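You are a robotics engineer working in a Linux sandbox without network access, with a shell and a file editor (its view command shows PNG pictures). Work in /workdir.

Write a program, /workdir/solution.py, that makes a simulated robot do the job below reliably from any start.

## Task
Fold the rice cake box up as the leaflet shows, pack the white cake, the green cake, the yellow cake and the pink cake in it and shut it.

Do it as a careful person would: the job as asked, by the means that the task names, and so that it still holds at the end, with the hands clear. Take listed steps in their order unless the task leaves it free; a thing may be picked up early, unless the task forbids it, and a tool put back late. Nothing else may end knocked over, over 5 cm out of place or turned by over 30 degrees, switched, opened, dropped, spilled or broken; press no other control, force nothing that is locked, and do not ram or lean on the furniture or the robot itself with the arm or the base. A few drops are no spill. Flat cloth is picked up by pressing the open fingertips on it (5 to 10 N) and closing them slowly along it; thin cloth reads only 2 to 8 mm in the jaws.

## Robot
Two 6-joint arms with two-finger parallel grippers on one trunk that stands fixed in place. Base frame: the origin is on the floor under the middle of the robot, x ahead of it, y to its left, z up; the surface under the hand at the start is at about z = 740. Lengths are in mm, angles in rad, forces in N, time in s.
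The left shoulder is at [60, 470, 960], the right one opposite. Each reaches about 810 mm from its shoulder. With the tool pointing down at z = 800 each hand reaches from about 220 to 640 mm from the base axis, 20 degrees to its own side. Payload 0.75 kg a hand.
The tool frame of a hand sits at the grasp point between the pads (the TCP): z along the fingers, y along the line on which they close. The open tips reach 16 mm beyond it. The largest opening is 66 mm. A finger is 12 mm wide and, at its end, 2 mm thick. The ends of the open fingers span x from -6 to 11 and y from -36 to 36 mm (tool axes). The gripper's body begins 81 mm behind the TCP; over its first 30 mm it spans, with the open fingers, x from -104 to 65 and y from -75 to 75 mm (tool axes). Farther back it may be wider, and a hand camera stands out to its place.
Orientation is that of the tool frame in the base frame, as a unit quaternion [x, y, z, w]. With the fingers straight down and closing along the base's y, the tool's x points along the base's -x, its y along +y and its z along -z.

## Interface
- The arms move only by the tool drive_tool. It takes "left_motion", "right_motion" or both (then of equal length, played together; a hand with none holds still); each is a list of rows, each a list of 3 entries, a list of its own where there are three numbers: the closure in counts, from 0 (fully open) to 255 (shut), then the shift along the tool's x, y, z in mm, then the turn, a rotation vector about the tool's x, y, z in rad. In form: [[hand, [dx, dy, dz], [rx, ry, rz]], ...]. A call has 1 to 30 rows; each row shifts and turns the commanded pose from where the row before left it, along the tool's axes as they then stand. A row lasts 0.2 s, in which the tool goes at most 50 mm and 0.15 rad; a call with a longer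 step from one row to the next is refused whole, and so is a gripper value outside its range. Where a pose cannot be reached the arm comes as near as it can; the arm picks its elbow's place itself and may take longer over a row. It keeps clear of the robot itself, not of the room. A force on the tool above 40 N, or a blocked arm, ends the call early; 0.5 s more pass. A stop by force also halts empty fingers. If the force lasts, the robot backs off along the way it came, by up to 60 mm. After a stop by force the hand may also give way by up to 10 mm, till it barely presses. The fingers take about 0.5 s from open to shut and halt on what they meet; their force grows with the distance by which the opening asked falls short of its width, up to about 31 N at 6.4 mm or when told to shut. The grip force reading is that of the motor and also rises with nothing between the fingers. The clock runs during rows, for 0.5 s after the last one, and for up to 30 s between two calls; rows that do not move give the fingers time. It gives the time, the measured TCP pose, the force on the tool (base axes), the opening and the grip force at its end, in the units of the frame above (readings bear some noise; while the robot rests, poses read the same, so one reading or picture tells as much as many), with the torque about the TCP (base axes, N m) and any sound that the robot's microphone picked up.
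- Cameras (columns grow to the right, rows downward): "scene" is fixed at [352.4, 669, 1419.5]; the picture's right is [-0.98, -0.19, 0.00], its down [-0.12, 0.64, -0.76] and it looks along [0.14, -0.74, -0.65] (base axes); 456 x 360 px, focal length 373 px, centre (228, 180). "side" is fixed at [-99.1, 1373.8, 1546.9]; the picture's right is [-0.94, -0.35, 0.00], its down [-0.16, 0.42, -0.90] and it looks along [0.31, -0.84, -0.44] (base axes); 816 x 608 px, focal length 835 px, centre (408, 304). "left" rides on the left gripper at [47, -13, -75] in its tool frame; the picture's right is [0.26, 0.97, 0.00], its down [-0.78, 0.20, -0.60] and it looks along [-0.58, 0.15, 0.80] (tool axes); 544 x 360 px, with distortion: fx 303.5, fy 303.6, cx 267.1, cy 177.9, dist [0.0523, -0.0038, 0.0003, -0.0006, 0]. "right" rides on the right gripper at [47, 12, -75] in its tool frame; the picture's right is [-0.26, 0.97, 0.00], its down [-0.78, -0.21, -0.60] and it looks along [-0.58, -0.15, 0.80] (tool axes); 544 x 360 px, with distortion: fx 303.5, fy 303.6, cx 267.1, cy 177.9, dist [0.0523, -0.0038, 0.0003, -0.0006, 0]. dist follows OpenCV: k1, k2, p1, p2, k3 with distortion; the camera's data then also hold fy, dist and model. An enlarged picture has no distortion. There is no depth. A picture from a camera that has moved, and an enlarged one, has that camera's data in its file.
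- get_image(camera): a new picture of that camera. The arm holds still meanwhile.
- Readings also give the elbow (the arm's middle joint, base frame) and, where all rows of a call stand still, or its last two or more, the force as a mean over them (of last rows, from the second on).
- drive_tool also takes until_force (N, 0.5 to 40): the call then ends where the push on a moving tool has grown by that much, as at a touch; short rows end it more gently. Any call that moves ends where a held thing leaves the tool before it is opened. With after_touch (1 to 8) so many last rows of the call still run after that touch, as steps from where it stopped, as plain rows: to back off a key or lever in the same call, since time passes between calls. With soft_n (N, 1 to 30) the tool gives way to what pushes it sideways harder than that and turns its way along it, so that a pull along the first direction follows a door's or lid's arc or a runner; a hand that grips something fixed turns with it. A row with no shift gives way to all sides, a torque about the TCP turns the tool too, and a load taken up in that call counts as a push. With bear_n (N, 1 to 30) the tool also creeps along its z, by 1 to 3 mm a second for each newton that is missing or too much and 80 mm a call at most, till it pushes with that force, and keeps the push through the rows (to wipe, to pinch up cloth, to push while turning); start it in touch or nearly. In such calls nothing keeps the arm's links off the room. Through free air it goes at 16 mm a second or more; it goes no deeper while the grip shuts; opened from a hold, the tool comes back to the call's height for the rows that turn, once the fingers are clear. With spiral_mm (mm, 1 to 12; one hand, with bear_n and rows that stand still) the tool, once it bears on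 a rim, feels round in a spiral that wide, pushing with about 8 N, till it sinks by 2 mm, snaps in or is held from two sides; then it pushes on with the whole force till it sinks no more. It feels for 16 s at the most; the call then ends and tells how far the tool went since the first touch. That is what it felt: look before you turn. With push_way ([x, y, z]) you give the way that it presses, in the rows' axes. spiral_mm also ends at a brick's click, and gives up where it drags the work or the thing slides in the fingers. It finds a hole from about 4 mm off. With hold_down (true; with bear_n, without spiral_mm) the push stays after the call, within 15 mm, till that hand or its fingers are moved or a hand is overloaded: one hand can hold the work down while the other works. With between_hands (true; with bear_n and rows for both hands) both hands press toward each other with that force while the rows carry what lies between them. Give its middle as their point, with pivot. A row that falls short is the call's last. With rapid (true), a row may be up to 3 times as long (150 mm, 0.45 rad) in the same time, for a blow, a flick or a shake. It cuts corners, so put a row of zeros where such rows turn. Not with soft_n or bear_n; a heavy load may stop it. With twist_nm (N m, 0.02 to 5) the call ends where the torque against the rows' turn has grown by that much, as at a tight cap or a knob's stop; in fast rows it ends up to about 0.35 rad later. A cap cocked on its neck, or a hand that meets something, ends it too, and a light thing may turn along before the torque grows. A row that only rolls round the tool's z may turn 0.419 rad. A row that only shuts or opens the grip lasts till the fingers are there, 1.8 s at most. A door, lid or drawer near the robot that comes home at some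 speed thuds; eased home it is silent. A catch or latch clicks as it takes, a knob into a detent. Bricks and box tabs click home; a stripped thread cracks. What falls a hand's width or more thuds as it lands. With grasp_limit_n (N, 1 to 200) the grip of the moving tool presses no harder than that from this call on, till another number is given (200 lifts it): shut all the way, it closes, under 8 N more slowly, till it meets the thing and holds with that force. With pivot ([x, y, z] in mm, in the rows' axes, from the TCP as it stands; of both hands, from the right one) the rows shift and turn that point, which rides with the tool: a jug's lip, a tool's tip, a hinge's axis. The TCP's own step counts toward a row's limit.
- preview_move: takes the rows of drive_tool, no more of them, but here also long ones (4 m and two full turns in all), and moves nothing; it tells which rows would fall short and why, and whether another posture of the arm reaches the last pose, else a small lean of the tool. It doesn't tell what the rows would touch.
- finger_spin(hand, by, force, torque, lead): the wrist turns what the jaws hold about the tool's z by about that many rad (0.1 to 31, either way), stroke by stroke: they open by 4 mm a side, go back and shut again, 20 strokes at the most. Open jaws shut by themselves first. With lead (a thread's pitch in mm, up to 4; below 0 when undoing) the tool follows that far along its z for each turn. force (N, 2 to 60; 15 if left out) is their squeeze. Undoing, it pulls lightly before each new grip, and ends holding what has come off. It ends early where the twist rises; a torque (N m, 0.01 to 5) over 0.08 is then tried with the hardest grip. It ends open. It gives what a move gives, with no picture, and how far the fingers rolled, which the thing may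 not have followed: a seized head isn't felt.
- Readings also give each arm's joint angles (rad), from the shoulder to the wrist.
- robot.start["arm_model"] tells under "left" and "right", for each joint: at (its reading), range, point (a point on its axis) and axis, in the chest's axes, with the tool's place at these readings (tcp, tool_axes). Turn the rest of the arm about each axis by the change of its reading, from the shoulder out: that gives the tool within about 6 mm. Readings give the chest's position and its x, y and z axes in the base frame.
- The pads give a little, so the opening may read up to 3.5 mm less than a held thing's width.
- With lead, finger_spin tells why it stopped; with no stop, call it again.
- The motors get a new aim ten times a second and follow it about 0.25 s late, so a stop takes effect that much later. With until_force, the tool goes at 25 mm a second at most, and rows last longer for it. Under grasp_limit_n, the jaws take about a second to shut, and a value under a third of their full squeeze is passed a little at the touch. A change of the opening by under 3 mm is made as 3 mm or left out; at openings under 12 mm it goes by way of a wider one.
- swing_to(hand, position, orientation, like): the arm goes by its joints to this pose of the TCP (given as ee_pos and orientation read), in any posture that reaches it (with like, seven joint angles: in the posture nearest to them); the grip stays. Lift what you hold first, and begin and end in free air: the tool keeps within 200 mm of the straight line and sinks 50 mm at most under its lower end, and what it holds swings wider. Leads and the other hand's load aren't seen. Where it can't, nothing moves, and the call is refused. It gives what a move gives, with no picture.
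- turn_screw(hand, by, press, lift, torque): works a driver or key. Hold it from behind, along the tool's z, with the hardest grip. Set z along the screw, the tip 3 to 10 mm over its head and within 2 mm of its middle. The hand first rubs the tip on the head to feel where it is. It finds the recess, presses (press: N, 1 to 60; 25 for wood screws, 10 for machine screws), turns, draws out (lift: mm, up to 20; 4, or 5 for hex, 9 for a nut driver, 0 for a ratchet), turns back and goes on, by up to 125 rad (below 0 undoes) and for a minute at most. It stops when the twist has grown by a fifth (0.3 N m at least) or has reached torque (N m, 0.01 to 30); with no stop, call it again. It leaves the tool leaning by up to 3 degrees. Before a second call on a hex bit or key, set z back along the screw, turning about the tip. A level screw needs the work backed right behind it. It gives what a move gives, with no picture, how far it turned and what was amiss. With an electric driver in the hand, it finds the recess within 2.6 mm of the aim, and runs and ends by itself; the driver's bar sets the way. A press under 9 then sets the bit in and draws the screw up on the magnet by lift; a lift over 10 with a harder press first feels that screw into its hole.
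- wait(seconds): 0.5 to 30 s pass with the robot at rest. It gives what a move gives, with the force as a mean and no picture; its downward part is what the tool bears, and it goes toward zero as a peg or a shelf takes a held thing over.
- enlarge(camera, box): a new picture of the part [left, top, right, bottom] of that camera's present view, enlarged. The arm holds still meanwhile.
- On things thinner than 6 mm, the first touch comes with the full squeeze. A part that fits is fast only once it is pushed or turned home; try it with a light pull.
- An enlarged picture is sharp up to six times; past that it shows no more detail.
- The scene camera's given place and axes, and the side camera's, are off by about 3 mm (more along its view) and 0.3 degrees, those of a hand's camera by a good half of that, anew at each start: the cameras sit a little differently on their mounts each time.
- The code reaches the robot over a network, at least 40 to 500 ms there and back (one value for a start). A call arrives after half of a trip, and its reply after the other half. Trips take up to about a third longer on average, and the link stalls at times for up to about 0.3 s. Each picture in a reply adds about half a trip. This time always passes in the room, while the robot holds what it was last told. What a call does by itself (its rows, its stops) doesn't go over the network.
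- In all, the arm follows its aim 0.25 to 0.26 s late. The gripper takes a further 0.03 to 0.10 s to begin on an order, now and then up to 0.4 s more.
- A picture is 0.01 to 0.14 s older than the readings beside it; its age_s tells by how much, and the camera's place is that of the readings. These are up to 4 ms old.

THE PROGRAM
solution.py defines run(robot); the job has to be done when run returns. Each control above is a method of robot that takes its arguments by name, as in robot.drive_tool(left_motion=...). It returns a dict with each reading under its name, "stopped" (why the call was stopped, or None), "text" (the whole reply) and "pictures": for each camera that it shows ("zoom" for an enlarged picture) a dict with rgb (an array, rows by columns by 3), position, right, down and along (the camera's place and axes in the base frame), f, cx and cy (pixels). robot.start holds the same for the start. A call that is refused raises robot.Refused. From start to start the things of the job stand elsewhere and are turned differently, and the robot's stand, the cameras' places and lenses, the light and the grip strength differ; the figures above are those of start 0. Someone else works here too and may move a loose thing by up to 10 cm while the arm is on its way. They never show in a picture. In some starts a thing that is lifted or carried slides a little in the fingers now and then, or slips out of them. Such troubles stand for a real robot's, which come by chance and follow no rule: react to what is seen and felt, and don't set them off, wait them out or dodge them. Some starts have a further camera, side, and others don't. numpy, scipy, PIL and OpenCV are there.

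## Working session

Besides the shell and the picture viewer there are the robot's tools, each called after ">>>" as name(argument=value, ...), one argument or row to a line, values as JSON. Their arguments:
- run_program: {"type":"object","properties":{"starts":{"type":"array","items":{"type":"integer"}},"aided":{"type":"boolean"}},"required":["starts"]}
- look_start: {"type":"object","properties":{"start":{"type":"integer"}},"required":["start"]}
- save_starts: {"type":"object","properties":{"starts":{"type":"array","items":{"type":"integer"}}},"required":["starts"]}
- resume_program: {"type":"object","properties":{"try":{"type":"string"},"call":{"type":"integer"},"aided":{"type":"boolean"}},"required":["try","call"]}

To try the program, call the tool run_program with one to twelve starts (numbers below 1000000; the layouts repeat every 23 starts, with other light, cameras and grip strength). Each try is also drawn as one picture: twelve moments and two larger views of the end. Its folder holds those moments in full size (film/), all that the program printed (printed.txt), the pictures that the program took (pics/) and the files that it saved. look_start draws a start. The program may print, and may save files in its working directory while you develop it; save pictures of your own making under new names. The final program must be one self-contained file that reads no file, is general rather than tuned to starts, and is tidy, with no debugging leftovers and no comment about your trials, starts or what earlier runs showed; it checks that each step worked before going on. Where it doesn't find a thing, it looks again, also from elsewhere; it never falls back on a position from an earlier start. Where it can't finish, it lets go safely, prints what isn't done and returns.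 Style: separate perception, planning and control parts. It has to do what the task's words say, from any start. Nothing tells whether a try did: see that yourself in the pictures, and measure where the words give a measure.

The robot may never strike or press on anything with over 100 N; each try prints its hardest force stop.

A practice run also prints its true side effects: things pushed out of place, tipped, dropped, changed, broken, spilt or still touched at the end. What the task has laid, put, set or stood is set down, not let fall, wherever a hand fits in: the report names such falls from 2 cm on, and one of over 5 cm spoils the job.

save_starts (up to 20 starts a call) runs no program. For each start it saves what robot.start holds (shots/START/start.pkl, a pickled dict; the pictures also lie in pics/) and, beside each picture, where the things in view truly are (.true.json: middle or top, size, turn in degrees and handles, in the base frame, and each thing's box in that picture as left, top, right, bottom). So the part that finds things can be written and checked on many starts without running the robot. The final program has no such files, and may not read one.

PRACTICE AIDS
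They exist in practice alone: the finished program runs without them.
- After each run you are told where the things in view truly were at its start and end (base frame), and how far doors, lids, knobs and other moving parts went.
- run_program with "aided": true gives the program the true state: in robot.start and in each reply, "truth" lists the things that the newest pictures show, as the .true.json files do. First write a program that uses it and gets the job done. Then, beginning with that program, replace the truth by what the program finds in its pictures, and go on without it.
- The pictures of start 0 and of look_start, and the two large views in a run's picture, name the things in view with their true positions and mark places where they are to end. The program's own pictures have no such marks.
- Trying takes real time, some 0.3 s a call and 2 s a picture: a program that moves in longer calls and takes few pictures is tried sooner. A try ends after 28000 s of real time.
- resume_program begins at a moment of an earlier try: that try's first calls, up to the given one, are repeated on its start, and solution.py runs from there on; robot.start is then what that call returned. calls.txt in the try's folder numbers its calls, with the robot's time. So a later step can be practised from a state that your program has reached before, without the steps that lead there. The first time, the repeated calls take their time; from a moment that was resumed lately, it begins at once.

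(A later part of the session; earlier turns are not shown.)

>>> run_program(
  starts=[127,128,130,132,133,134,136],
  aided=true,
)

```text
start 127: the program ran to its end; ended at 2161 s after 1143 calls; force stops 1, the hardest at 40 N; side effects: cake plain was dropped, not set down; white cake was let fall 6 cm into its place; picture: runs/097_start127/film.png
truly, at the start (base frame, mm): rice cake box middle [446.0, 267.0, 741.0], turned -16.0 degrees; white cake middle [464.0, -113.0, 767.0], turned 93.0 degrees; rice cake box inside top [447.0, 268.0, 743.0], turned -16.0 degrees; green cake middle [455.0, -17.0, 767.0], turned 101.0 degrees; yellow cake middle [368.0, -121.0, 767.0], turned 89.0 degrees; pink cake middle [360.0, -26.0, 767.0], turned 97.0 degrees; cake board middle [412.0, -69.0, 746.0], turned 95.0 degrees; rice cake box front wall middle [418.0, 164.0, 741.0], turned to -0.0 degrees (shut 90.0, open 0.0); rice cake box left front ear middle [310.0, 193.0, 741.0], turned to -0.0 degrees (shut 90.0, open 0.0); rice cake box wall top middle [410.0, 137.0, 741.0], turned to -0.0 degrees (shut 90.0, open 0.0); rice cake box inner wall middle [403.0, 111.0, 741.0], turned to -0.0 degrees (shut 90.0, open 0.0); rice cake box left side middle [339.0, 296.0, 741.0], turned to 0.0 degrees (shut 90.0, open 0.0); rice cake box right front ear middle [524.0, 133.0, 741.0], turned to -0.0 degrees (shut 90.0, open 0.0); rice cake box right side middle [553.0, 237.0, 741.0], turned to 0.0 degrees (shut 90.0, open 0.0); rice cake box back wall middle [475.0, 369.0, 741.0], turned to -0.0 degrees (shut 90.0, open 0.0); rice cake box left back ear middle [368.0, 398.0, 741.0], turned to 0.0 degrees (shut 90.0, open 0.0)
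truly, at the end (base frame, mm): rice cake box middle [345.0, 181.0, 741.0], turned -37.0 degrees; white cake middle [337.0, 221.0, 758.0], turned 138.0 degrees; rice cake box inside top [346.0, 183.0, 743.0], turned -37.0 degrees; green cake middle [294.0, 178.0, 758.0], turned 150.0 degrees; yellow cake middle [393.0, 185.0, 758.0], turned 51.0 degrees; pink cake middle [353.0, 131.0, 758.0], turned -130.0 degrees; rice cake box left back ear middle [346.0, 279.0, 765.0], turned to 89.5 degrees (shut 90.0, open 0.0); rice cake box left lid wing middle [284.0, 234.0, 770.0], turned to 94.3 degrees (shut 90.0, open 0.0); rice cake box left side middle [277.0, 234.0, 766.0], turned to 91.0 degrees (shut 90.0, open 0.0); rice cake box back wall middle [395.0, 247.0, 766.0], turned to 87.5 degrees (shut 90.0, open 0.0); rice cake box lid middle [349.0, 187.0, 789.0], turned to 93.7 degrees (shut 90.0, open 0.0); cake board middle [412.0, -70.0, 746.0], turned 95.0 degrees; rice cake box right back ear middle [440.0, 208.0, 766.0], turned to 89.4 degrees (shut 90.0, open 0.0); rice cake box wall top middle [297.0, 119.0, 791.0], turned to 79.9 degrees (shut 90.0, open 0.0); rice cake box lid flap middle [302.0, 125.0, 767.0], turned to 86.1 degrees (shut 90.0, open 0.0); rice cake box inner wall middle [300.0, 122.0, 768.0], turned to 99.1 degrees (shut 90.0, open 0.0)
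truly, parts that move: rice cake box front wall turns from 90 (shut) to 0 (open) degrees: -0 at the start, -0.1 to 90.5 on the way, 89.5 at the end; rice cake box left front ear turns from 90 (shut) to 0 (open) degrees: -0 at the start, -36.6 to 158.1 on the way, 89.6 at the end; rice cake box wall top turns from 90 (shut) to 0 (open) degrees: -0 at the start, -0 to 97.7 on the way, 79.9 at the end; rice cake box inner wall turns from 90 (shut) to 0 (open) degrees: -0 at the start, -0 to 110.1 on the way, 99.1 at the end; rice cake box left side turns from 90 (shut) to 0 (open) degrees: 0 at the start, -0.2 to 150.8 on the way, 91 at the end; rice cake box right front ear turns from 90 (shut) to 0 (open) degrees: -0 at the start, -18.4 to 160 on the way, 89.8 at the end; rice cake box right side turns from 90 (shut) to 0 (open) degrees: 0 at the start, 0 to 145.1 on the way, 89.6 at the end; rice cake box back wall turns from 90 (shut) to 0 (open) degrees: -0 at the start, -8.5 to 90.6 on the way, 87.5 at the end
END

start 128: the program ran to its end; ended at 1771 s after 963 calls; force stops 1, the hardest at 40 N; side effects: cake plain was dropped, not set down; white cake was let fall 5 cm into its place; picture: runs/097_start128/film.png
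truly, at the start (base frame, mm): rice cake box middle [324.0, 169.0, 741.0], turned -65.0 degrees; white cake middle [536.0, -114.0, 767.0], turned 179.0 degrees; rice cake box inside top [325.0, 169.0, 743.0], turned -65.0 degrees; green cake middle [440.0, -116.0, 767.0], turned -173.0 degrees; yellow cake middle [539.0, -210.0, 767.0], turned 175.0 degrees; pink cake middle [443.0, -212.0, 767.0], turned -177.0 degrees; cake board middle [489.0, -163.0, 746.0], turned -179.0 degrees; rice cake box front wall middle [227.0, 125.0, 741.0], turned to -0.0 degrees (shut 90.0, open 0.0); rice cake box right front ear middle [272.0, 23.0, 741.0], turned to -0.0 degrees (shut 90.0, open 0.0); rice cake box wall top middle [202.0, 113.0, 741.0], turned to -0.0 degrees (shut 90.0, open 0.0); rice cake box right side middle [370.0, 68.0, 741.0], turned to 0.0 degrees (shut 90.0, open 0.0); rice cake box inner wall middle [177.0, 102.0, 741.0], turned to -0.0 degrees (shut 90.0, open 0.0); rice cake box left front ear middle [180.0, 225.0, 741.0], turned to -0.0 degrees (shut 90.0, open 0.0); rice cake box left side middle [278.0, 270.0, 741.0], turned to 0.0 degrees (shut 90.0, open 0.0); rice cake box back wall middle [420.0, 213.0, 741.0], turned to -0.0 degrees (shut 90.0, open 0.0); rice cake box right back ear middle [466.0, 112.0, 741.0], turned to 0.0 degrees (shut 90.0, open 0.0)
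truly, at the end (base frame, mm): rice cake box middle [332.0, 96.0, 741.0], turned -26.0 degrees; green cake middle [288.0, 88.0, 758.0], turned -24.0 degrees; rice cake box left back ear middle [313.0, 193.0, 766.0], turned to 89.4 degrees (shut 90.0, open 0.0); rice cake box wall top middle [298.0, 26.0, 791.0], turned to 81.9 degrees (shut 90.0, open 0.0); rice cake box back wall middle [368.0, 171.0, 766.0], turned to 87.3 degrees (shut 90.0, open 0.0); rice cake box left lid wing middle [259.0, 136.0, 773.0], turned to 87.9 degrees (shut 90.0, open 0.0); rice cake box front wall middle [296.0, 23.0, 766.0], turned to 89.5 degrees (shut 90.0, open 0.0); rice cake box lid flap middle [301.0, 33.0, 774.0], turned to 88.0 degrees (shut 90.0, open 0.0); rice cake box left side middle [254.0, 134.0, 766.0], turned to 90.0 degrees (shut 90.0, open 0.0); rice cake box inner wall middle [299.0, 29.0, 767.0], turned to 97.2 degrees (shut 90.0, open 0.0); rice cake box lid middle [335.0, 103.0, 792.0], turned to 91.5 degrees (shut 90.0, open 0.0); cake board middle [489.0, -163.0, 746.0], turned -179.0 degrees; rice cake box right lid wing middle [407.0, 64.0, 773.0], turned to 91.9 degrees (shut 90.0, open 0.0); rice cake box right side middle [410.0, 59.0, 766.0], turned to 89.5 degrees (shut 90.0, open 0.0)
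truly, parts that move: rice cake box front wall turns from 90 (shut) to 0 (open) degrees: -0 at the start, -0 to 90.5 on the way, 89.5 at the end; rice cake box right front ear turns from 90 (shut) to 0 (open) degrees: -0 at the start, -24.2 to 161.4 on the way, 89.6 at the end; rice cake box wall top turns from 90 (shut) to 0 (open) degrees: -0 at the start, -0 to 98 on the way, 81.9 at the end; rice cake box right side turns from 90 (shut) to 0 (open) degrees: 0 at the start, 0 to 147.2 on the way, 89.5 at the end; rice cake box inner wall turns from 90 (shut) to 0 (open) degrees: -0 at the start, -0.1 to 109.5 on the way, 97.2 at the end; rice cake box left front ear turns from 90 (shut) to 0 (open) degrees: -0 at the start, -32.1 to 155.8 on the way, 89.6 at the end; rice cake box left side turns from 90 (shut) to 0 (open) degrees: 0 at the start, -0.2 to 149.7 on the way, 90 at the end; rice cake box back wall turns from 90 (shut) to 0 (open) degrees: -0 at the start, -9.1 to 90.5 on the way, 87.3 at the end
END

start 130: the program ran to its end; ended at 2631 s after 1437 calls; force stops 3, the hardest at 40 N; side effects: none; picture: runs/097_start130/film.png
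truly, at the start (base frame, mm): rice cake box middle [270.0, 175.0, 741.0], turned -70.0 degrees; white cake middle [340.0, -183.0, 767.0], turned -19.0 degrees; rice cake box inside top [272.0, 175.0, 743.0], turned -70.0 degrees; green cake middle [432.0, -212.0, 767.0], turned -11.0 degrees; yellow cake middle [369.0, -92.0, 767.0], turned -23.0 degrees; pink cake middle [461.0, -120.0, 767.0], turned -15.0 degrees; cake board middle [401.0, -152.0, 746.0], turned -17.0 degrees; rice cake box right side middle [308.0, 70.0, 741.0], turned to 0.0 degrees (shut 90.0, open 0.0); rice cake box right back ear middle [407.0, 106.0, 741.0], turned to 0.0 degrees (shut 90.0, open 0.0); rice cake box back wall middle [370.0, 211.0, 741.0], turned to -0.0 degrees (shut 90.0, open 0.0); rice cake box right front ear middle [207.0, 34.0, 741.0], turned to -0.0 degrees (shut 90.0, open 0.0); rice cake box right lid wing middle [502.0, 151.0, 741.0], turned to 0.0 degrees (shut 90.0, open 0.0); rice cake box front wall middle [170.0, 139.0, 741.0], turned to -0.0 degrees (shut 90.0, open 0.0); rice cake box lid middle [465.0, 245.0, 741.0], turned to 0.0 degrees (shut 90.0, open 0.0); rice cake box wall top middle [144.0, 129.0, 741.0], turned to -0.0 degrees (shut 90.0, open 0.0); rice cake box left side middle [232.0, 279.0, 741.0], turned to 0.0 degrees (shut 90.0, open 0.0)
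truly, at the end (base frame, mm): rice cake box middle [338.0, 132.0, 741.0], turned -38.0 degrees; white cake middle [331.0, 178.0, 758.0], turned -125.0 degrees; green cake middle [294.0, 131.0, 758.0], turned -126.0 degrees; yellow cake middle [387.0, 140.0, 758.0], turned -127.0 degrees; pink cake middle [349.0, 89.0, 758.0], turned 52.0 degrees; rice cake box left back ear middle [339.0, 230.0, 766.0], turned to 89.4 degrees (shut 90.0, open 0.0); cake board middle [401.0, -152.0, 746.0], turned -17.0 degrees; rice cake box left lid wing middle [276.0, 185.0, 773.0], turned to 90.8 degrees (shut 90.0, open 0.0); rice cake box left side middle [269.0, 185.0, 766.0], turned to 89.5 degrees (shut 90.0, open 0.0); rice cake box back wall middle [389.0, 197.0, 766.0], turned to 87.3 degrees (shut 90.0, open 0.0); rice cake box lid middle [343.0, 137.0, 792.0], turned to 91.6 degrees (shut 90.0, open 0.0); rice cake box right front ear middle [336.0, 35.0, 766.0], turned to 89.6 degrees (shut 90.0, open 0.0); rice cake box right back ear middle [433.0, 158.0, 766.0], turned to 89.4 degrees (shut 90.0, open 0.0); rice cake box wall top middle [290.0, 69.0, 791.0], turned to 81.8 degrees (shut 90.0, open 0.0); rice cake box front wall middle [288.0, 67.0, 766.0], turned to 89.5 degrees (shut 90.0, open 0.0); rice cake box lid flap middle [295.0, 76.0, 773.0], turned to 87.9 degrees (shut 90.0, open 0.0)
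truly, parts that move: rice cake box right side turns from 90 (shut) to 0 (open) degrees: 0 at the start, 0 to 142.4 on the way, 89.5 at the end; rice cake box right back ear turns from 90 (shut) to 0 (open) degrees: 0 at the start, -13.7 to 163.4 on the way, 89.4 at the end; rice cake box back wall turns from 90 (shut) to 0 (open) degrees: -0 at the start, -6.3 to 90.6 on the way, 87.3 at the end; rice cake box right front ear turns from 90 (shut) to 0 (open) degrees: -0 at the start, -12.2 to 159.6 on the way, 89.6 at the end; rice cake box right lid wing turns from 90 (shut) to 0 (open) degrees: 0 at the start, 0 to 169.7 on the way, 93.3 at the end; rice cake box front wall turns from 90 (shut) to 0 (open) degrees: -0 at the start, -0.1 to 90.5 on the way, 89.5 at the end; rice cake box lid turns from 90 (shut) to 0 (open) degrees: 0 at the start, -1.9 to 92.5 on the way, 91.6 at the end; rice cake box wall top turns from 90 (shut) to 0 (open) degrees: -0 at the start, -0 to 97.4 on the way, 81.8 at the end
END

start 132: the program ran to its end; ended at 2710 s after 1256 calls; force stops 3, the hardest at 40 N; side effects: none; picture: runs/097_start132/film.png
truly, at the start (base frame, mm): rice cake box middle [334.0, 254.0, 741.0], turned -60.0 degrees; white cake middle [339.0, -172.0, 767.0], turned -14.0 degrees; rice cake box inside top [336.0, 255.0, 743.0], turned -60.0 degrees; green cake middle [433.0, -191.0, 767.0], turned -6.0 degrees; yellow cake middle [359.0, -78.0, 767.0], turned -18.0 degrees; pink cake middle [453.0, -97.0, 767.0], turned -10.0 degrees; cake board middle [396.0, -135.0, 746.0], turned -12.0 degrees; rice cake box right back ear middle [481.0, 211.0, 741.0], turned to 0.0 degrees (shut 90.0, open 0.0); rice cake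 box right side middle [390.0, 158.0, 741.0], turned to 0.0 degrees (shut 90.0, open 0.0); rice cake box back wall middle [426.0, 308.0, 741.0], turned to -0.0 degrees (shut 90.0, open 0.0); rice cake box right lid wing middle [567.0, 273.0, 741.0], turned to 0.0 degrees (shut 90.0, open 0.0); rice cake box lid middle [514.0, 358.0, 741.0], turned to 0.0 degrees (shut 90.0, open 0.0); rice cake box right front ear middle [297.0, 104.0, 741.0], turned to -0.0 degrees (shut 90.0, open 0.0); rice cake box left back ear middle [370.0, 403.0, 741.0], turned to 0.0 degrees (shut 90.0, open 0.0); rice cake box front wall middle [242.0, 201.0, 741.0], turned to -0.0 degrees (shut 90.0, open 0.0); rice cake box left side middle [278.0, 351.0, 741.0], turned to 0.0 degrees (shut 90.0, open 0.0)
truly, at the end (base frame, mm): rice cake box middle [380.0, -2.0, 752.0], turned -86.0 degrees; white cake middle [425.0, 43.0, 763.0], turned -124.0 degrees; rice cake box inside top [382.0, -2.0, 753.0], turned -86.0 degrees; green cake middle [451.0, 3.0, 781.0], turned 139.0 degrees; yellow cake middle [350.0, -70.0, 785.0], turned 5.0 degrees; pink cake middle [452.0, -110.0, 767.0], turned 5.0 degrees; rice cake box right side middle [386.0, -86.0, 785.0], turned to 89.1 degrees (shut 90.0, open 0.0); cake board middle [396.0, -135.0, 746.0], turned -12.0 degrees; rice cake box right back ear middle [465.0, -54.0, 780.0], turned to 85.3 degrees (shut 90.0, open 0.0); rice cake box right lid wing middle [572.0, -63.0, 833.0], turned to 95.3 degrees (shut 90.0, open 0.0); rice cake box wall top middle [303.0, -2.0, 803.0], turned to 85.3 degrees (shut 90.0, open 0.0); rice cake box inner wall middle [306.0, -4.0, 779.0], turned to 93.8 degrees (shut 90.0, open 0.0); rice cake box front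 wall middle [299.0, -5.0, 779.0], turned to 89.4 degrees (shut 90.0, open 0.0); rice cake box back wall middle [483.0, 6.0, 761.0], turned to 29.3 degrees (shut 90.0, open 0.0); rice cake box lid middle [573.0, 16.0, 807.0], turned to -1.0 degrees (shut 90.0, open 0.0); rice cake box lid flap middle [637.0, 25.0, 861.0], turned to 72.4 degrees (shut 90.0, open 0.0)
truly, parts that move: rice cake box right back ear turns from 90 (shut) to 0 (open) degrees: 0 at the start, -15.2 to 161.7 on the way, 85.3 at the end; rice cake box right side turns from 90 (shut) to 0 (open) degrees: 0 at the start, 0 to 142.9 on the way, 89.1 at the end; rice cake box back wall turns from 90 (shut) to 0 (open) degrees: -0 at the start, -6.4 to 90.6 on the way, 29.3 at the end; rice cake box right lid wing turns from 90 (shut) to 0 (open) degrees: 0 at the start, 0 to 171.8 on the way, 95.3 at the end; rice cake box lid turns from 90 (shut) to 0 (open) degrees: 0 at the start, -1.8 to 0.3 on the way, -1 at the end; rice cake box right front ear turns from 90 (shut) to 0 (open) degrees: -0 at the start, -13.8 to 160.7 on the way, 89.6 at the end; rice cake box left back ear turns from 90 (shut) to 0 (open) degrees: 0 at the start, -27.6 to 161.5 on the way, 83.2 at the end; rice cake box front wall turns from 90 (shut) to 0 (open) degrees: -0 at the start, -0.1 to 90.5 on the way, 89.4 at the end
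GIVEN UP at 20 the box cannot be found

start 133: the program ran to its end; ended at 1397 s after 813 calls; force stops 2, the hardest at 40 N; side effects: cake plain was dropped, not set down; white cake was let fall 5 cm into its place; picture: runs/097_start133/film.png
truly, at the start (base frame, mm): rice cake box middle [308.0, 280.0, 741.0], turned -104.0 degrees; white cake middle [313.0, -112.0, 767.0], turned -12.0 degrees; rice cake box inside top [310.0, 280.0, 743.0], turned -104.0 degrees; green cake middle [408.0, -129.0, 767.0], turned -4.0 degrees; yellow cake middle [329.0, -18.0, 767.0], turned -16.0 degrees; pink cake middle [424.0, -34.0, 767.0], turned -8.0 degrees; cake board middle [369.0, -73.0, 746.0], turned -10.0 degrees; rice cake box back wall middle [411.0, 254.0, 741.0], turned to -0.0 degrees (shut 90.0, open 0.0); rice cake box right back ear middle [384.0, 147.0, 741.0], turned to 0.0 degrees (shut 90.0, open 0.0); rice cake box left side middle [335.0, 388.0, 741.0], turned to 0.0 degrees (shut 90.0, open 0.0); rice cake box left back ear middle [438.0, 362.0, 741.0], turned to 0.0 degrees (shut 90.0, open 0.0); rice cake box right side middle [281.0, 172.0, 741.0], turned to 0.0 degrees (shut 90.0, open 0.0); rice cake box right lid wing middle [488.0, 131.0, 741.0], turned to 0.0 degrees (shut 90.0, open 0.0); rice cake box front wall middle [205.0, 306.0, 741.0], turned to -0.0 degrees (shut 90.0, open 0.0); rice cake box lid middle [509.0, 230.0, 741.0], turned to 0.0 degrees (shut 90.0, open 0.0); rice cake box wall top middle [178.0, 313.0, 741.0], turned to -0.0 degrees (shut 90.0, open 0.0)
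truly, at the end (base frame, mm): rice cake box middle [324.0, 194.0, 741.0], turned -31.0 degrees; white cake middle [344.0, 141.0, 768.0], turned -163.0 degrees; rice cake box inside top [325.0, 195.0, 743.0], turned -31.0 degrees; green cake middle [408.0, -129.0, 767.0], turned -4.0 degrees; yellow cake middle [329.0, -18.0, 767.0], turned -16.0 degrees; pink cake middle [424.0, -34.0, 767.0], turned -8.0 degrees; rice cake box left lid wing middle [348.0, 392.0, 824.0], turned to 95.7 degrees (shut 90.0, open 0.0); rice cake box lid flap middle [452.0, 412.0, 864.0], turned to 66.7 degrees (shut 90.0, open 0.0); rice cake box wall top middle [284.0, 126.0, 791.0], turned to 80.4 degrees (shut 90.0, open 0.0); rice cake box lid middle [420.0, 357.0, 806.0], turned to -0.6 degrees (shut 90.0, open 0.0); rice cake box front wall middle [282.0, 123.0, 766.0], turned to 89.5 degrees (shut 90.0, open 0.0); rice cake box inner wall middle [286.0, 130.0, 767.0], turned to 98.6 degrees (shut 90.0, open 0.0); rice cake box left back ear middle [313.0, 293.0, 767.0], turned to 86.8 degrees (shut 90.0, open 0.0); rice cake box left side middle [249.0, 238.0, 766.0], turned to 88.8 degrees (shut 90.0, open 0.0); rice cake box right lid wing middle [486.0, 310.0, 824.0], turned to 93.7 degrees (shut 90.0, open 0.0); rice cake box back wall middle [376.0, 282.0, 754.0], turned to 31.1 degrees (shut 90.0, open 0.0)
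truly, parts that move: rice cake box back wall turns from 90 (shut) to 0 (open) degrees: -0 at the start, -6.2 to 90.6 on the way, 31.1 at the end; rice cake box right back ear turns from 90 (shut) to 0 (open) degrees: 0 at the start, -18.6 to 162.4 on the way, 86.5 at the end; rice cake box left side turns from 90 (shut) to 0 (open) degrees: 0 at the start, 0 to 147.3 on the way, 88.8 at the end; rice cake box left back ear turns from 90 (shut) to 0 (open) degrees: 0 at the start, -26 to 160.3 on the way, 86.8 at the end; rice cake box right side turns from 90 (shut) to 0 (open) degrees: 0 at the start, 0 to 144.2 on the way, 88.8 at the end; rice cake box right lid wing turns from 90 (shut) to 0 (open) degrees: 0 at the start, 0 to 170.2 on the way, 93.7 at the end; rice cake box front wall turns from 90 (shut) to 0 (open) degrees: -0 at the start, -0 to 90.8 on the way, 89.5 at the end; rice cake box lid turns from 90 (shut) to 0 (open) degrees: 0 at the start, -2 to 1.4 on the way, -0.6 at the end
GIVEN UP at 18 the white cake cannot be found

start 134: the program ran to its end; ended at 2433 s after 1146 calls; force stops 4, the hardest at 40 N; side effects: cake mugwort was dropped, not set down; green cake was let fall 6 cm into its place; yellow cake was let fall 5 cm into its place; picture: runs/097_start134/film.png
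truly, at the start (base frame, mm): rice cake box middle [331.0, 168.0, 741.0], turned -86.0 degrees; white cake middle [373.0, -108.0, 767.0], turned -105.0 degrees; rice cake box inside top [333.0, 168.0, 743.0], turned -86.0 degrees; green cake middle [350.0, -201.0, 767.0], turned -98.0 degrees; yellow cake middle [466.0, -131.0, 767.0], turned -109.0 degrees; pink cake middle [443.0, -224.0, 767.0], turned -102.0 degrees; cake board middle [408.0, -166.0, 746.0], turned -104.0 degrees; rice cake box right front ear middle [232.0, 49.0, 741.0], turned to -0.0 degrees (shut 90.0, open 0.0); rice cake box right side middle [340.0, 57.0, 741.0], turned to 0.0 degrees (shut 90.0, open 0.0); rice cake box front wall middle [225.0, 160.0, 741.0], turned to -0.0 degrees (shut 90.0, open 0.0); rice cake box wall top middle [197.0, 158.0, 741.0], turned to -0.0 degrees (shut 90.0, open 0.0); rice cake box inner wall middle [170.0, 156.0, 741.0], turned to 0.0 degrees (shut 90.0, open 0.0); rice cake box right back ear middle [445.0, 66.0, 741.0], turned to 0.0 degrees (shut 90.0, open 0.0); rice cake box back wall middle [437.0, 176.0, 741.0], turned to -0.0 degrees (shut 90.0, open 0.0); rice cake box left front ear middle [216.0, 271.0, 741.0], turned to -0.0 degrees (shut 90.0, open 0.0); rice cake box left side middle [323.0, 279.0, 741.0], turned to 0.0 degrees (shut 90.0, open 0.0)
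truly, at the end (base frame, mm): rice cake box middle [329.0, 115.0, 741.0], turned -43.0 degrees; white cake middle [327.0, 165.0, 758.0], turned 47.0 degrees; green cake middle [287.0, 118.0, 758.0], turned -133.0 degrees; yellow cake middle [378.0, 119.0, 758.0], turned -134.0 degrees; pink cake middle [334.0, 73.0, 758.0], turned -132.0 degrees; rice cake box left back ear middle [339.0, 213.0, 766.0], turned to 89.4 degrees (shut 90.0, open 0.0); cake board middle [408.0, -169.0, 746.0], turned -103.0 degrees; rice cake box left lid wing middle [273.0, 173.0, 770.0], turned to 92.8 degrees (shut 90.0, open 0.0); rice cake box left side middle [266.0, 174.0, 766.0], turned to 89.5 degrees (shut 90.0, open 0.0); rice cake box back wall middle [385.0, 175.0, 766.0], turned to 87.5 degrees (shut 90.0, open 0.0); rice cake box lid middle [334.0, 120.0, 789.0], turned to 93.6 degrees (shut 90.0, open 0.0); rice cake box wall top middle [275.0, 57.0, 791.0], turned to 81.2 degrees (shut 90.0, open 0.0); rice cake box front wall middle [273.0, 55.0, 766.0], turned to 89.5 degrees (shut 90.0, open 0.0); rice cake box inner wall middle [278.0, 60.0, 767.0], turned to 97.9 degrees (shut 90.0, open 0.0); rice cake box right back ear middle [426.0, 132.0, 766.0], turned to 89.4 degrees (shut 90.0, open 0.0); rice cake box lid flap middle [281.0, 63.0, 767.0], turned to 86.1 degrees (shut 90.0, open 0.0)
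truly, parts that move: rice cake box right front ear turns from 90 (shut) to 0 (open) degrees: -0 at the start, -18.9 to 158.8 on the way, 89.6 at the end; rice cake box right side turns from 90 (shut) to 0 (open) degrees: 0 at the start, 0 to 145 on the way, 89.5 at the end; rice cake box front wall turns from 90 (shut) to 0 (open) degrees: -0 at the start, -0.1 to 90.5 on the way, 89.5 at the end; rice cake box wall top turns from 90 (shut) to 0 (open) degrees: -0 at the start, -0 to 96.9 on the way, 81.2 at the end; rice cake box inner wall turns from 90 (shut) to 0 (open) degrees: 0 at the start, -0.1 to 106.4 on the way, 97.9 at the end; rice cake box right back ear turns from 90 (shut) to 0 (open) degrees: 0 at the start, -20.6 to 160.5 on the way, 89.4 at the end; rice cake box back wall turns from 90 (shut) to 0 (open) degrees: -0 at the start, -6.2 to 90.6 on the way, 87.5 at the end; rice cake box left front ear turns from 90 (shut) to 0 (open) degrees: -0 at the start, -27.6 to 155.2 on the way, 89.6 at the end
END

start 136: the program ran to its end; ended at 2503 s after 1087 calls; force stops 0; side effects: cake plain was dropped, not set down; white cake was let fall 5 cm into its place; picture: runs/097_start136/film.png
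truly, at the start (base frame, mm): rice cake box middle [287.0, 130.0, 741.0], turned -65.0 degrees; white cake middle [387.0, -227.0, 767.0], turned 32.0 degrees; rice cake box inside top [288.0, 131.0, 743.0], turned -65.0 degrees; green cake middle [466.0, -174.0, 767.0], turned 40.0 degrees; yellow cake middle [333.0, -148.0, 767.0], turned 28.0 degrees; pink cake middle [413.0, -94.0, 767.0], turned 36.0 degrees; rice cake box back wall middle [383.0, 176.0, 741.0], turned to -0.0 degrees (shut 90.0, open 0.0); cake board middle [400.0, -161.0, 746.0], turned 34.0 degrees; rice cake box right side middle [334.0, 30.0, 741.0], turned to 0.0 degrees (shut 90.0, open 0.0); rice cake box right back ear middle [429.0, 75.0, 741.0], turned to 0.0 degrees (shut 90.0, open 0.0); rice cake box left side middle [239.0, 231.0, 741.0], turned to 0.0 degrees (shut 90.0, open 0.0); rice cake box left back ear middle [335.0, 276.0, 741.0], turned to 0.0 degrees (shut 90.0, open 0.0); rice cake box front wall middle [190.0, 85.0, 741.0], turned to -0.0 degrees (shut 90.0, open 0.0); rice cake box lid middle [474.0, 219.0, 741.0], turned to 0.0 degrees (shut 90.0, open 0.0); rice cake box right front ear middle [237.0, -16.0, 741.0], turned to -0.0 degrees (shut 90.0, open 0.0); rice cake box wall top middle [165.0, 73.0, 741.0], turned to -0.0 degrees (shut 90.0, open 0.0)
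truly, at the end (base frame, mm): rice cake box middle [336.0, 124.0, 741.0], turned -23.0 degrees; white cake middle [321.0, 171.0, 758.0], turned -20.0 degrees; green cake middle [291.0, 113.0, 758.0], turned 160.0 degrees; yellow cake middle [383.0, 142.0, 758.0], turned 67.0 degrees; pink cake middle [357.0, 85.0, 758.0], turned 67.0 degrees; rice cake box left back ear middle [312.0, 220.0, 766.0], turned to 89.4 degrees (shut 90.0, open 0.0); cake board middle [400.0, -161.0, 746.0], turned 34.0 degrees; rice cake box back wall middle [368.0, 201.0, 766.0], turned to 87.4 degrees (shut 90.0, open 0.0); rice cake box left lid wing middle [263.0, 159.0, 772.0], turned to 95.1 degrees (shut 90.0, open 0.0); rice cake box lid middle [339.0, 131.0, 791.0], turned to 92.2 degrees (shut 90.0, open 0.0); rice cake box left side middle [256.0, 158.0, 766.0], turned to 89.5 degrees (shut 90.0, open 0.0); rice cake box wall top middle [306.0, 52.0, 791.0], turned to 82.0 degrees (shut 90.0, open 0.0); rice cake box right back ear middle [421.0, 174.0, 766.0], turned to 89.4 degrees (shut 90.0, open 0.0); rice cake box right front ear middle [359.0, 30.0, 766.0], turned to 89.6 degrees (shut 90.0, open 0.0); rice cake box front wall middle [305.0, 49.0, 766.0], turned to 89.5 degrees (shut 90.0, open 0.0); rice cake box inner wall middle [307.0, 55.0, 767.0], turned to 97.1 degrees (shut 90.0, open 0.0)
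truly, parts that move: rice cake box back wall turns from 90 (shut) to 0 (open) degrees: -0 at the start, -8 to 90.8 on the way, 87.4 at the end; rice cake box right side turns from 90 (shut) to 0 (open) degrees: 0 at the start, 0 to 142.8 on the way, 89.5 at the end; rice cake box right back ear turns from 90 (shut) to 0 (open) degrees: 0 at the start, -19.7 to 160.5 on the way, 89.4 at the end; rice cake box left side turns from 90 (shut) to 0 (open) degrees: 0 at the start, -0.3 to 149.8 on the way, 89.5 at the end; rice cake box left back ear turns from 90 (shut) to 0 (open) degrees: 0 at the start, -33.5 to 160.8 on the way, 89.4 at the end; rice cake box front wall turns from 90 (shut) to 0 (open) degrees: -0 at the start, -0.2 to 90.5 on the way, 89.5 at the end; rice cake box lid turns from 90 (shut) to 0 (open) degrees: 0 at the start, -2.1 to 92.5 on the way, 92.2 at the end; rice cake box right front ear turns from 90 (shut) to 0 (open) degrees: -0 at the start, -17.7 to 159.3 on the way, 89.6 at the end
END
```

```bash
cd /workdir; grep -nE "EXAM|RIGHT|SIGHT|DROP|STEP|step|Stopped|Failure|GIVEN" runs/097_start133/log.txt | tail -30 | cut -c1-260; ls runs/097_start133 | head -60
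```

```text
241:709 DROP white 142.0 [-69 -59 82]
251:740 EXAM white none true [344.0, 141.0, 768.0] t90 near[360 115 758] 
259:761 EXAM white none true [344.0, 141.0, 768.0] t90 near[406 -85 767] 
269:788 EXAM white none true [344.0, 141.0, 768.0] t90 near[361 116 758] 
273:802 EXAM white none true [344.0, 141.0, 768.0] t90 near[408 -83 767] 
279:813 GIVEN UP the white cake cannot be found
calls.txt
exam_0740.pkl
exam_0761.pkl
exam_0788.pkl
exam_0802.pkl
film
film.png
log.txt
pics
printed.txt
room.png
solution.py
stage01_c42_t136.9.pkl
stage02_c69_t181.8.pkl
stage03_c84_t205.3.pkl
stage04_c155_t296.5.pkl
stage05_c184_t335.8.pkl
stage06_c200_t360.9.pkl
stage07_c255_t432.1.pkl
stage08_c280_t470.5.pkl
stage09_c292_t493.4.pkl
stage10_c316_t531.0.pkl
stage11_c340_t567.7.pkl
stage12_c439_t732.3.pkl
stage13_c495_t813.0.pkl
stage14_c523_t856.4.pkl
stage15_c587_t949.7.pkl
stage16_c642_t1029.4.pkl
stage17_c677_t1086.0.pkl
stage18_c692_t1114.5.pkl
v0000_scene.jpg
v0000_side.jpg
v0003_left.jpg
v0004_scene.jpg
v0007_left.jpg
v0008_scene.jpg
v0010_left.jpg
v0011_scene.jpg
v0014_left.jpg
v0015_scene.jpg
v0018_left.jpg
v0019_scene.jpg
v0022_right.jpg
v0023_scene.jpg
v0027_right.jpg
v0028_scene.jpg
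v0032_right.jpg
v0033_scene.jpg
v0045_left.jpg
v0046_right.jpg
v0053_left.jpg
v0054_right.jpg
v0056_left.jpg
v0057_right.jpg
v0068_left.jpg
v0069_right.jpg
v0071_left.jpg
v0072_right.jpg
v0083_left.jpg
v0084_right.jpg
```

```bash
cd /workdir; grep -nE "EXAM|RIGHT|SIGHT|DROP|Stopped|Failure|GIVEN|===" runs/097_start132/log.txt | tail -50 | cut -c1-260; cat dev/harness.py | head -150
```

```text
130:352 ===== 11 raising the front wall t=681 cpu=48
141:389 ===== 12 locking the inner wall t=756 cpu=53
154:431 ===== 13 lifting the lid off the table t=832 cpu=56
164:459 ===== 14 raising the left wing t=884 cpu=60
180:512 ===== 15 raising the right wing t=988 cpu=64
207:589 ===== 16 raising the flap t=1129 cpu=80
218:626 ===== 17 creasing the back wall t=1196 cpu=85
228:653 ===== 18 packing the white cake t=1244 cpu=92
243:693 EXAM white 335 -172 f12 s0.72 flat err [1.0 -3.0 0.0] t0 
246:700 DROP white 78.8 [-31 -3.1 79]
256:730 EXAM white 334 78 f3 s0.57 flat err [2.0 -2.0 0.0] t0 inbox
257:732 RIGHT r w49 p-12>-12 m6 tilt0
258:733 SIGHT [1.0 1.0 0.0] err[3.0 -1.0 0.0]
269:766 EXAM white 338 -169 f12 s0.75 flat err [1.0 -3.0 0.0] t0 
275:784 ===== 19 packing the green cake t=1562 cpu=130
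286:818 DROP green 71.4 [-67 -26.1 85]
297:850 EXAM green 352 63 f12 s0.53 tilt91 err [2.0 -1.0 -0.0] t90 inbox
298:852 RIGHT l w49 p12>-48 m4 tilt31
299:853 SIGHT [1.0 -1.0 -0.0] err[3.0 -2.0 -0.0]
311:886 EXAM green 338 -161 f12 s0.91 tilt178 err [2.0 -3.0 0.0] t180 
312:888 RIGHT r w49 p36>-48 m6 tilt94
313:889 SIGHT [0.0 0.0 0.0] err[2.0 -3.0 0.0]
326:919 EXAM green 345 -159 f12 s0.91 tilt178 err [1.0 -2.0 -0.0] t180 
327:920 RIGHT r w49 p-36>48 m6 tilt97
328:921 SIGHT [0.0 0.0 0.0] err[1.0 -2.0 -0.0]
340:954 EXAM green 346 -170 f20 s0.82 tilt91 err [2.0 -3.0 -1.0] t90 
341:955 RIGHT r w49 p36>-48 m6 tilt7
342:956 SIGHT [0.0 1.0 -0.0] err[2.0 -1.0 -1.0]
354:989 EXAM green 337 -167 f12 s0.88 flat err [2.0 -3.0 -0.0] t0 
360:1008 ===== 20 packing the yellow cake t=2152 cpu=175
365:1023 DROP yellow 95.0 [-52 -73 87]
377:1053 EXAM yellow 379 50 f10 s0.51 tilt87 err [1.0 -1.0 -2.0] t90 inbox
378:1055 RIGHT l w30 p-48>36 m2 tilt90
379:1056 SIGHT [0.0 0.0 0.0] err[1.0 -1.0 -2.0]
391:1085 EXAM yellow 365 50 f11 s0.51 tilt92 err [2.0 -3.0 -1.0] t90 inbox
392:1087 RIGHT l w30 p-48>36 m-3 tilt90
393:1088 SIGHT [1.0 1.0 -1.0] err[3.0 -2.0 -2.0]
405:1117 EXAM yellow 353 53 f12 s0.50 tilt92 err [3.0 -2.0 0.0] t90 inbox
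406:1119 RIGHT l w30 p-48>36 m-1 tilt90
407:1120 SIGHT [2.0 1.0 -2.0] err[5.0 -0.0 -2.0]
419:1149 EXAM yellow 345 56 f13 s0.49 tilt92 err [4.0 -1.0 1.0] t90 inbox
420:1151 RIGHT l w30 p-48>36 m3 tilt90
421:1152 SIGHT [2.0 1.0 -2.0] err[6.0 -0.0 -1.0]
433:1181 EXAM yellow 340 59 f12 s0.49 tilt93 err [5.0 -1.0 -0.0] t90 inbox
434:1183 RIGHT l w30 p-48>36 m2 tilt90
435:1184 SIGHT [0.0 2.0 -1.0] err[5.0 1.0 -1.0]
447:1213 EXAM yellow 336 62 f10 s0.48 tilt95 err [7.0 0.0 -2.0] t90 inbox
448:1215 RIGHT l w30 p-36>36 m5 tilt90
449:1216 SIGHT [0.0 0.0 0.0] err[7.0 0.0 -2.0]
466:1256 GIVEN UP the box cannot be found
"""wraps the program with logs, overlays and stage pickles"""
import os
for k in('OMP_NUM_THREADS','OPENBLAS_NUM_THREADS'): os.environ[k]='1'
import sys,pickle,glob,time,traceback,types
sys.path.insert(0,'/workdir/dev')
import numpy as np, cv2
cv2.setNumThreads(1)
import program as P
from program import *
LOG=None;S=types.SimpleNamespace(job=None,truth={},fresh=set())
def fmt(x):
    if isinstance(x,np.ndarray): return '['+' '.join(f'{v:.1f}' if abs(v)<30 else f'{v:.0f}' for v in x.ravel())+']'
    if isinstance(x,(float,np.floating)): return f'{x:.1f}'
    return str(x)
def log(*a):
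    global LOG
    LOG=LOG or open('log.txt','a');print(getattr(S.job.link,'count',0) if S.job else 0,*map(fmt,a),file=LOG,flush=True)
SHORT={'front':'F','top':'T','inner':'I','back':'B','lid':'L','flap':'Fl','left side':'sL','right side':'sR','left front ear':'feL','right front ear':'feR','left back ear':'beL','right back ear':'beR','left wing':'wL','right wing':'wR'}
TRUTH={'front':'front wall','top':'wall top','inner':'inner wall','back':'back wall','flap':'lid flap','left wing':'left lid wing','right wing':'right lid wing'}
def true_angles(): return {n:S.truth['rice cake box '+TRUTH.get(n,n)]['now'] for n in HINGES if 'rice cake box '+TRUTH.get(n,n) in S.truth}
def wrapm(cls,name):
    def deco(f):
        old=getattr(cls,name);setattr(cls,name,lambda *a,**k:f(old,*a,**k))
    return deco
@wrapm(Link,'call')
def _(old,s,name,**k):
    r=old(s,name,**k);s.count=getattr(s,'count',0)+1
    t=r.get('truth')
    if name in('drive_tool','swing_to'): S.fresh=set()
    elif t:
        for x in (t['things'] if isinstance(t,dict) else t): S.truth[x['name']]=x;S.fresh.add(x['name'])
    if r.get('stopped'): log('STOP',r['stopped'][:150],[np.round(r[h+'_wrist_force']).tolist() for h in HANDS])
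    for line in r['text'].split('\n'):
        if 'heard' in line or 'short' in line or 'reach' in line: log('  >>',line[:200])
    if name=='swing_to': log('swing',k['hand'],np.degrees(k['like']).round(),np.degrees(s.joints(k['hand'])).round())
    return r
@wrapm(Picture,'__init__')
def _(old,s,name,data,q=None):
    old(s,name,data,q);s.rgb=data['rgb'];s.n=getattr(S.job.link,'count',0) if S.job else 0
def overlay(pic,frames,tag=''):
    im=np.ascontiguousarray(pic.rgb[...,::-1]).copy();e=silhouette(pic.eye,frames)
    for p,t in zip(pic.project(e.point),e.on_table):
        if pic.covers(p,0): cv2.circle(im,(int(p[0]*16),int(p[1]*16)),12,(0,0,255) if t else (255,0,0),-1,cv2.LINE_AA,4)
    cv2.imwrite(f'v{pic.n:04d}_{pic.name}{tag}.jpg',im)
@wrapm(Tracker,'fit')
def _(old,s,*a,**k):
    f=old(s,*a,**k);S.fits.append(f'{f.agree:.0f}/{f.seen:.0f}');return f
S.fits=[]
def state_text(tr):
    ta=true_angles();a=tr.angles;b=S.truth.get('rice cake box');p=place_of(tr.box);s=fmt(p)
    if b and 'rice cake box' in S.fresh:
        d=p-vec(*b['centre'][:2],b['yaw']+90);d[2]=(d[2]+180)%360-180;s+=' err'+fmt(d.round())+(f" tilt{b['tilt']}" if b['tilt'] else '')
    for n in HINGES:
        t=ta.get(n) if 'rice cake box '+TRUTH.get(n,n) in S.fresh else None
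        if abs(a[n])>1.5 or abs(t or 0)>1.5:
            old=S.shown.get(n)
            if old is None or abs(old-a[n])>2.5 or (t is not None and abs(t-a[n])>3):
                s+=f' {SHORT[n]}={a[n]:.0f}'+('' if t is None else f'({t:.0f})');S.shown[n]=a[n]
    return s
S.shown={}
@wrapm(Eyes,'track')
def _(old,s,pictures,guesses=({},)):
    S.fits=[];ok=old(s,pictures,guesses)
    for p in pictures: overlay(p,s.tracker.frames,'' if ok else '_X')
    log('look' if ok else 'LOST',''.join(p.name[:1] if p.name in HANDS else p.name[:2].upper() for p in pictures),','.join(S.fits),state_text(s.tracker));return ok
@wrapm(Eyes,'find_cake')
def _(old,s,name,pictures,centre,reach,floor_at,**k):
    c=old(s,name,pictures,centre,reach,floor_at,**k);t=S.truth.get(name+' cake')
    log('cake',name,len(pictures),reach,'none' if c is None else f'{c.x:.0f} {c.y:.0f} y{c.yaw:.0f} f{c.floor-740:.0f} s{c.score:.2f}',
        '' if not t else f"true {t['centre']} {t['yaw']} t{t['tilt']}" if c is None else f"err {c.x-t['centre'][0]:.0f} {c.y-t['centre'][1]:.0f} {c.floor+15-t['centre'][2]:.0f} y{(c.yaw-t['yaw']+45)%90-45:.0f} t{t['tilt']}");return c
def draw_cake(p,cake):
    im=np.ascontiguousarray(p.rgb).copy();c=np.array(list(itertools.product((-.5,.5),repeat=3)))*CAKE_SIZE
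    px=p.project(c@(turn(UP,cake.yaw)@cake.lean).T+cake.middle)
    for i,j in itertools.combinations(range(8),2):
        if (c[i]!=c[j]).sum()==1: cv2.line(im,tuple((px[i]*16).astype(int)),tuple((px[j]*16).astype(int)),(0,0,255) if c[i,2]>0 and c[j,2]>0 else (0,0,0),1,cv2.LINE_AA,4)
    return im
@wrapm(Eyes,'examine_cake')
def _(old,s,name,pictures,near,floor_at):
    c=old(s,name,pictures,near,floor_at);t=S.truth.get(name+' cake');n=pictures[-1].n
    views=s.views(pictures);truth={k:dict(S.truth[k+' cake']) for k in CAKES if k+' cake' in S.truth}
    for p,_ in views: p.rgb=p.rgb.copy()
    pickle.dump((views,truth,s.tracker.frames,name,near),open(f'exam_{n:04d}.pkl','wb'))
    if c: cv2.imwrite(f'exam_{n:04d}.jpg',np.hstack([draw_cake(p,c) for p in pictures[:3]])[...,::-1])
    log('EXAM',name,'none' if c is None else f"{c.x:.0f} {c.y:.0f} f{c.floor-740:.0f} s{c.score:.2f} "+('flat' if not c.askew else f"tilt{np.degrees(np.arccos(c.lean[2,2])):.0f}"),
        '' if not t else f"true {t['centre']} t{t['tilt']} near{fmt(near)}" if c is None else f"err {fmt((c.middle-t['centre']).round())} t{t['tilt']}",'inbox' if c and S.job.inside(c.x,c.y) else '');return c
@wrapm(Planner,'righting')
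def _(old,s,hand,cake,home):
    r=old(s,hand,cake,home);S.rights=getattr(S,'rights',[])+[(r,np.degrees(np.arccos(np.clip((r.put.grip.R@r.take.grip.R.T@cake.lean)[2,2],-1,1))))];return r
def log_right():
    if getattr(S,'rights',None):
        r,t=max(S.rights,key=lambda x:x[0].merit);S.rights=[];log('RIGHT',r.take.hand[0],f'w{r.take.width:.0f} p{r.take.pitch}>{r.put.pitch} m{r.margin:.0f} tilt{t:.0f}')
@wrapm(Job,'put_right')
def _(old,s,*a):
    try: return old(s,*a)
    finally: log_right()
@wrapm(Eyes,'sight_cake')
def _(old,s,name,hand,cake):
    log_right();c=old(s,name,hand,cake);t=S.truth.get(name+' cake')
    log('SIGHT','none' if c is None else fmt((c.middle-cake.middle).round())+(' err'+fmt((c.middle-t['centre']).round()) if t else ''));return c
@wrapm(Planner,'route')
def _(old,s,*agenda):
    t=time.process_time();r=old(s,*agenda);log('route',r[0],'->',r[-1],len(r),f'{time.process_time()-t:.0f}s');return r
@wrapm(Workplace,'reach_for')
def _(old,s,plan,names):
    log('reach',type(plan.way).__name__,f'm={plan.margin:.0f}',' '.join(f'{h[0]}{p.flip:+d}{p.bend:+d}' for h,p in plan.postures.items()));ok=old(s,plan,names)
    if not ok: log('NOT AS PLANNED')
    return ok
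def fingers(h):
    T=inverse(h.frame)@h.tool;return f'A/B {fmt(apply(T,[0,-h.flip*h.gap/2,16]))} {fmt(apply(T,[0,h.flip*h.gap/2,16]))} gap {h.gap} F {fmt(h.frame[:3,:3].T@h.force)} q {np.degrees(h.link.joints(h.name)).round().astype(int).tolist()}'
@wrapm(Stroke,'seat')
def _(old,s):
    old(s);s.trace=[];log('seated',f'{s.way.angle:.0f} d={s.way.depth:.0f} lift={s.way.lift:.0f}'+' HOOK'*bool(s.way.hooked),fingers(s.hand))
@wrapm(Stroke,'push')
def _(old,s,*a,**k):
    old(s,*a,**k);s.trace.append(f'{s.lean:.0f}:{s.hand.gap:.0f}/{s.hand.squeeze:.0f}/{s.hand.force[2]:.0f}')
@wrapm(Stroke,'follow')
def _(old,s,*a,**k):
    old(s,*a,**k);s.trace.append(f'{s.lean:.0f}={s.hand.gap:.0f}/{s.hand.squeeze:.0f}/{s.hand.force[2]:.0f}')
for _n in('pry','fold'):
    @wrapm(Stroke,_n)
    def _(old,s,*a,_n=_n):
        r=old(s,*a);log(_n,f'{r:.0f}',' '.join(s.trace));return r
@wrapm(Hand,'grip')
def _(old,s,gap,*a,**k):
    old(s,gap,*a,**k)
    if gap==0: log('gripped',s.name[0],fingers(s),s.squeeze)
def room_picture(job):
    h=job.room.heights;im=cv2.applyColorMap(np.clip(h*1.2,0,255).astype('u1'),cv2.COLORMAP_JET);im[h==0]=0
    im=cv2.resize(im,None,fx=4,fy=4,interpolation=cv2.INTER_NEAREST)
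    for p in edge_points(job.tracker.frames): cv2.circle(im,(int((p[1]+705)*.4),int((p[0]+5)*.4)),0,(255,255,255),-1)
    for c in job.cakes.values(): cv2.circle(im,(int((c.y+705)*.4),int((c.x+5)*.4)),10,(0,255,255),1)
    cv2.imwrite('room.png',im[::-1,::-1])
def save(job,number):
    robot,reading,agenda=job.link.robot,job.link.reading,job.agenda;job.link.robot=None;job.agenda=[];job.link.reading={k:v for k,v in reading.items() if k!='pictures'}
    keep=job.room.cells,job.room.distance,job.eyes.fixed;job.room.cells=job.room.distance=None
    job.eyes.fixed={n:Picture.__new__(Picture) for n in keep[2]}
    for n,p in keep[2].items(): job.eyes.fixed[n].__dict__={k:v for k,v in p.__dict__.items() if k not in('rgb','colour')}
    pickle.dump((job,number),open(f"stage{number:02d}_c{getattr(job.link,'count',0)}_t{S.time:.1f}.pkl",'wb'))
    job.link.robot,job.link.reading,job.agenda=robot,reading,agenda;job.room.cells,job.room.distance,job.eyes.fixed=keep
def load(path,robot=None):
    job,number=pickle.load(open(path,'rb'));job.link.robot=robot;job.room.cells=Room().cells
    job.__dict__.setdefault("packed",{});job.__dict__.setdefault("homes",{});job.homes={n:Cake(*c[:5]) for n,c in job.homes.items()};job.cakes={n:Cake(*c[:5]) for n,c in job.cakes.items()};job.tracker.__dict__.setdefault("fast",set());job.room.measure(job.loose_cakes());S.job=job;return job,number
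def run(robot,until=99,stage=None,at=None):
    if stage:
        job,first=load(glob.glob('/workdir/runs/'+stage)[0],robot);first=at or first
    else: job,first=Job(robot),0
    S.job=job;steps=job.steps();t0=time.process_time()
    for number,(what,step,_) in list(enumerate(steps))[first:until]:
        S.time=job.link.reading['time_s'];log('=====',number,what,f't={S.time:.0f} cpu={time.process_time()-t0:.0f}')
        if number: save(job,number)
```

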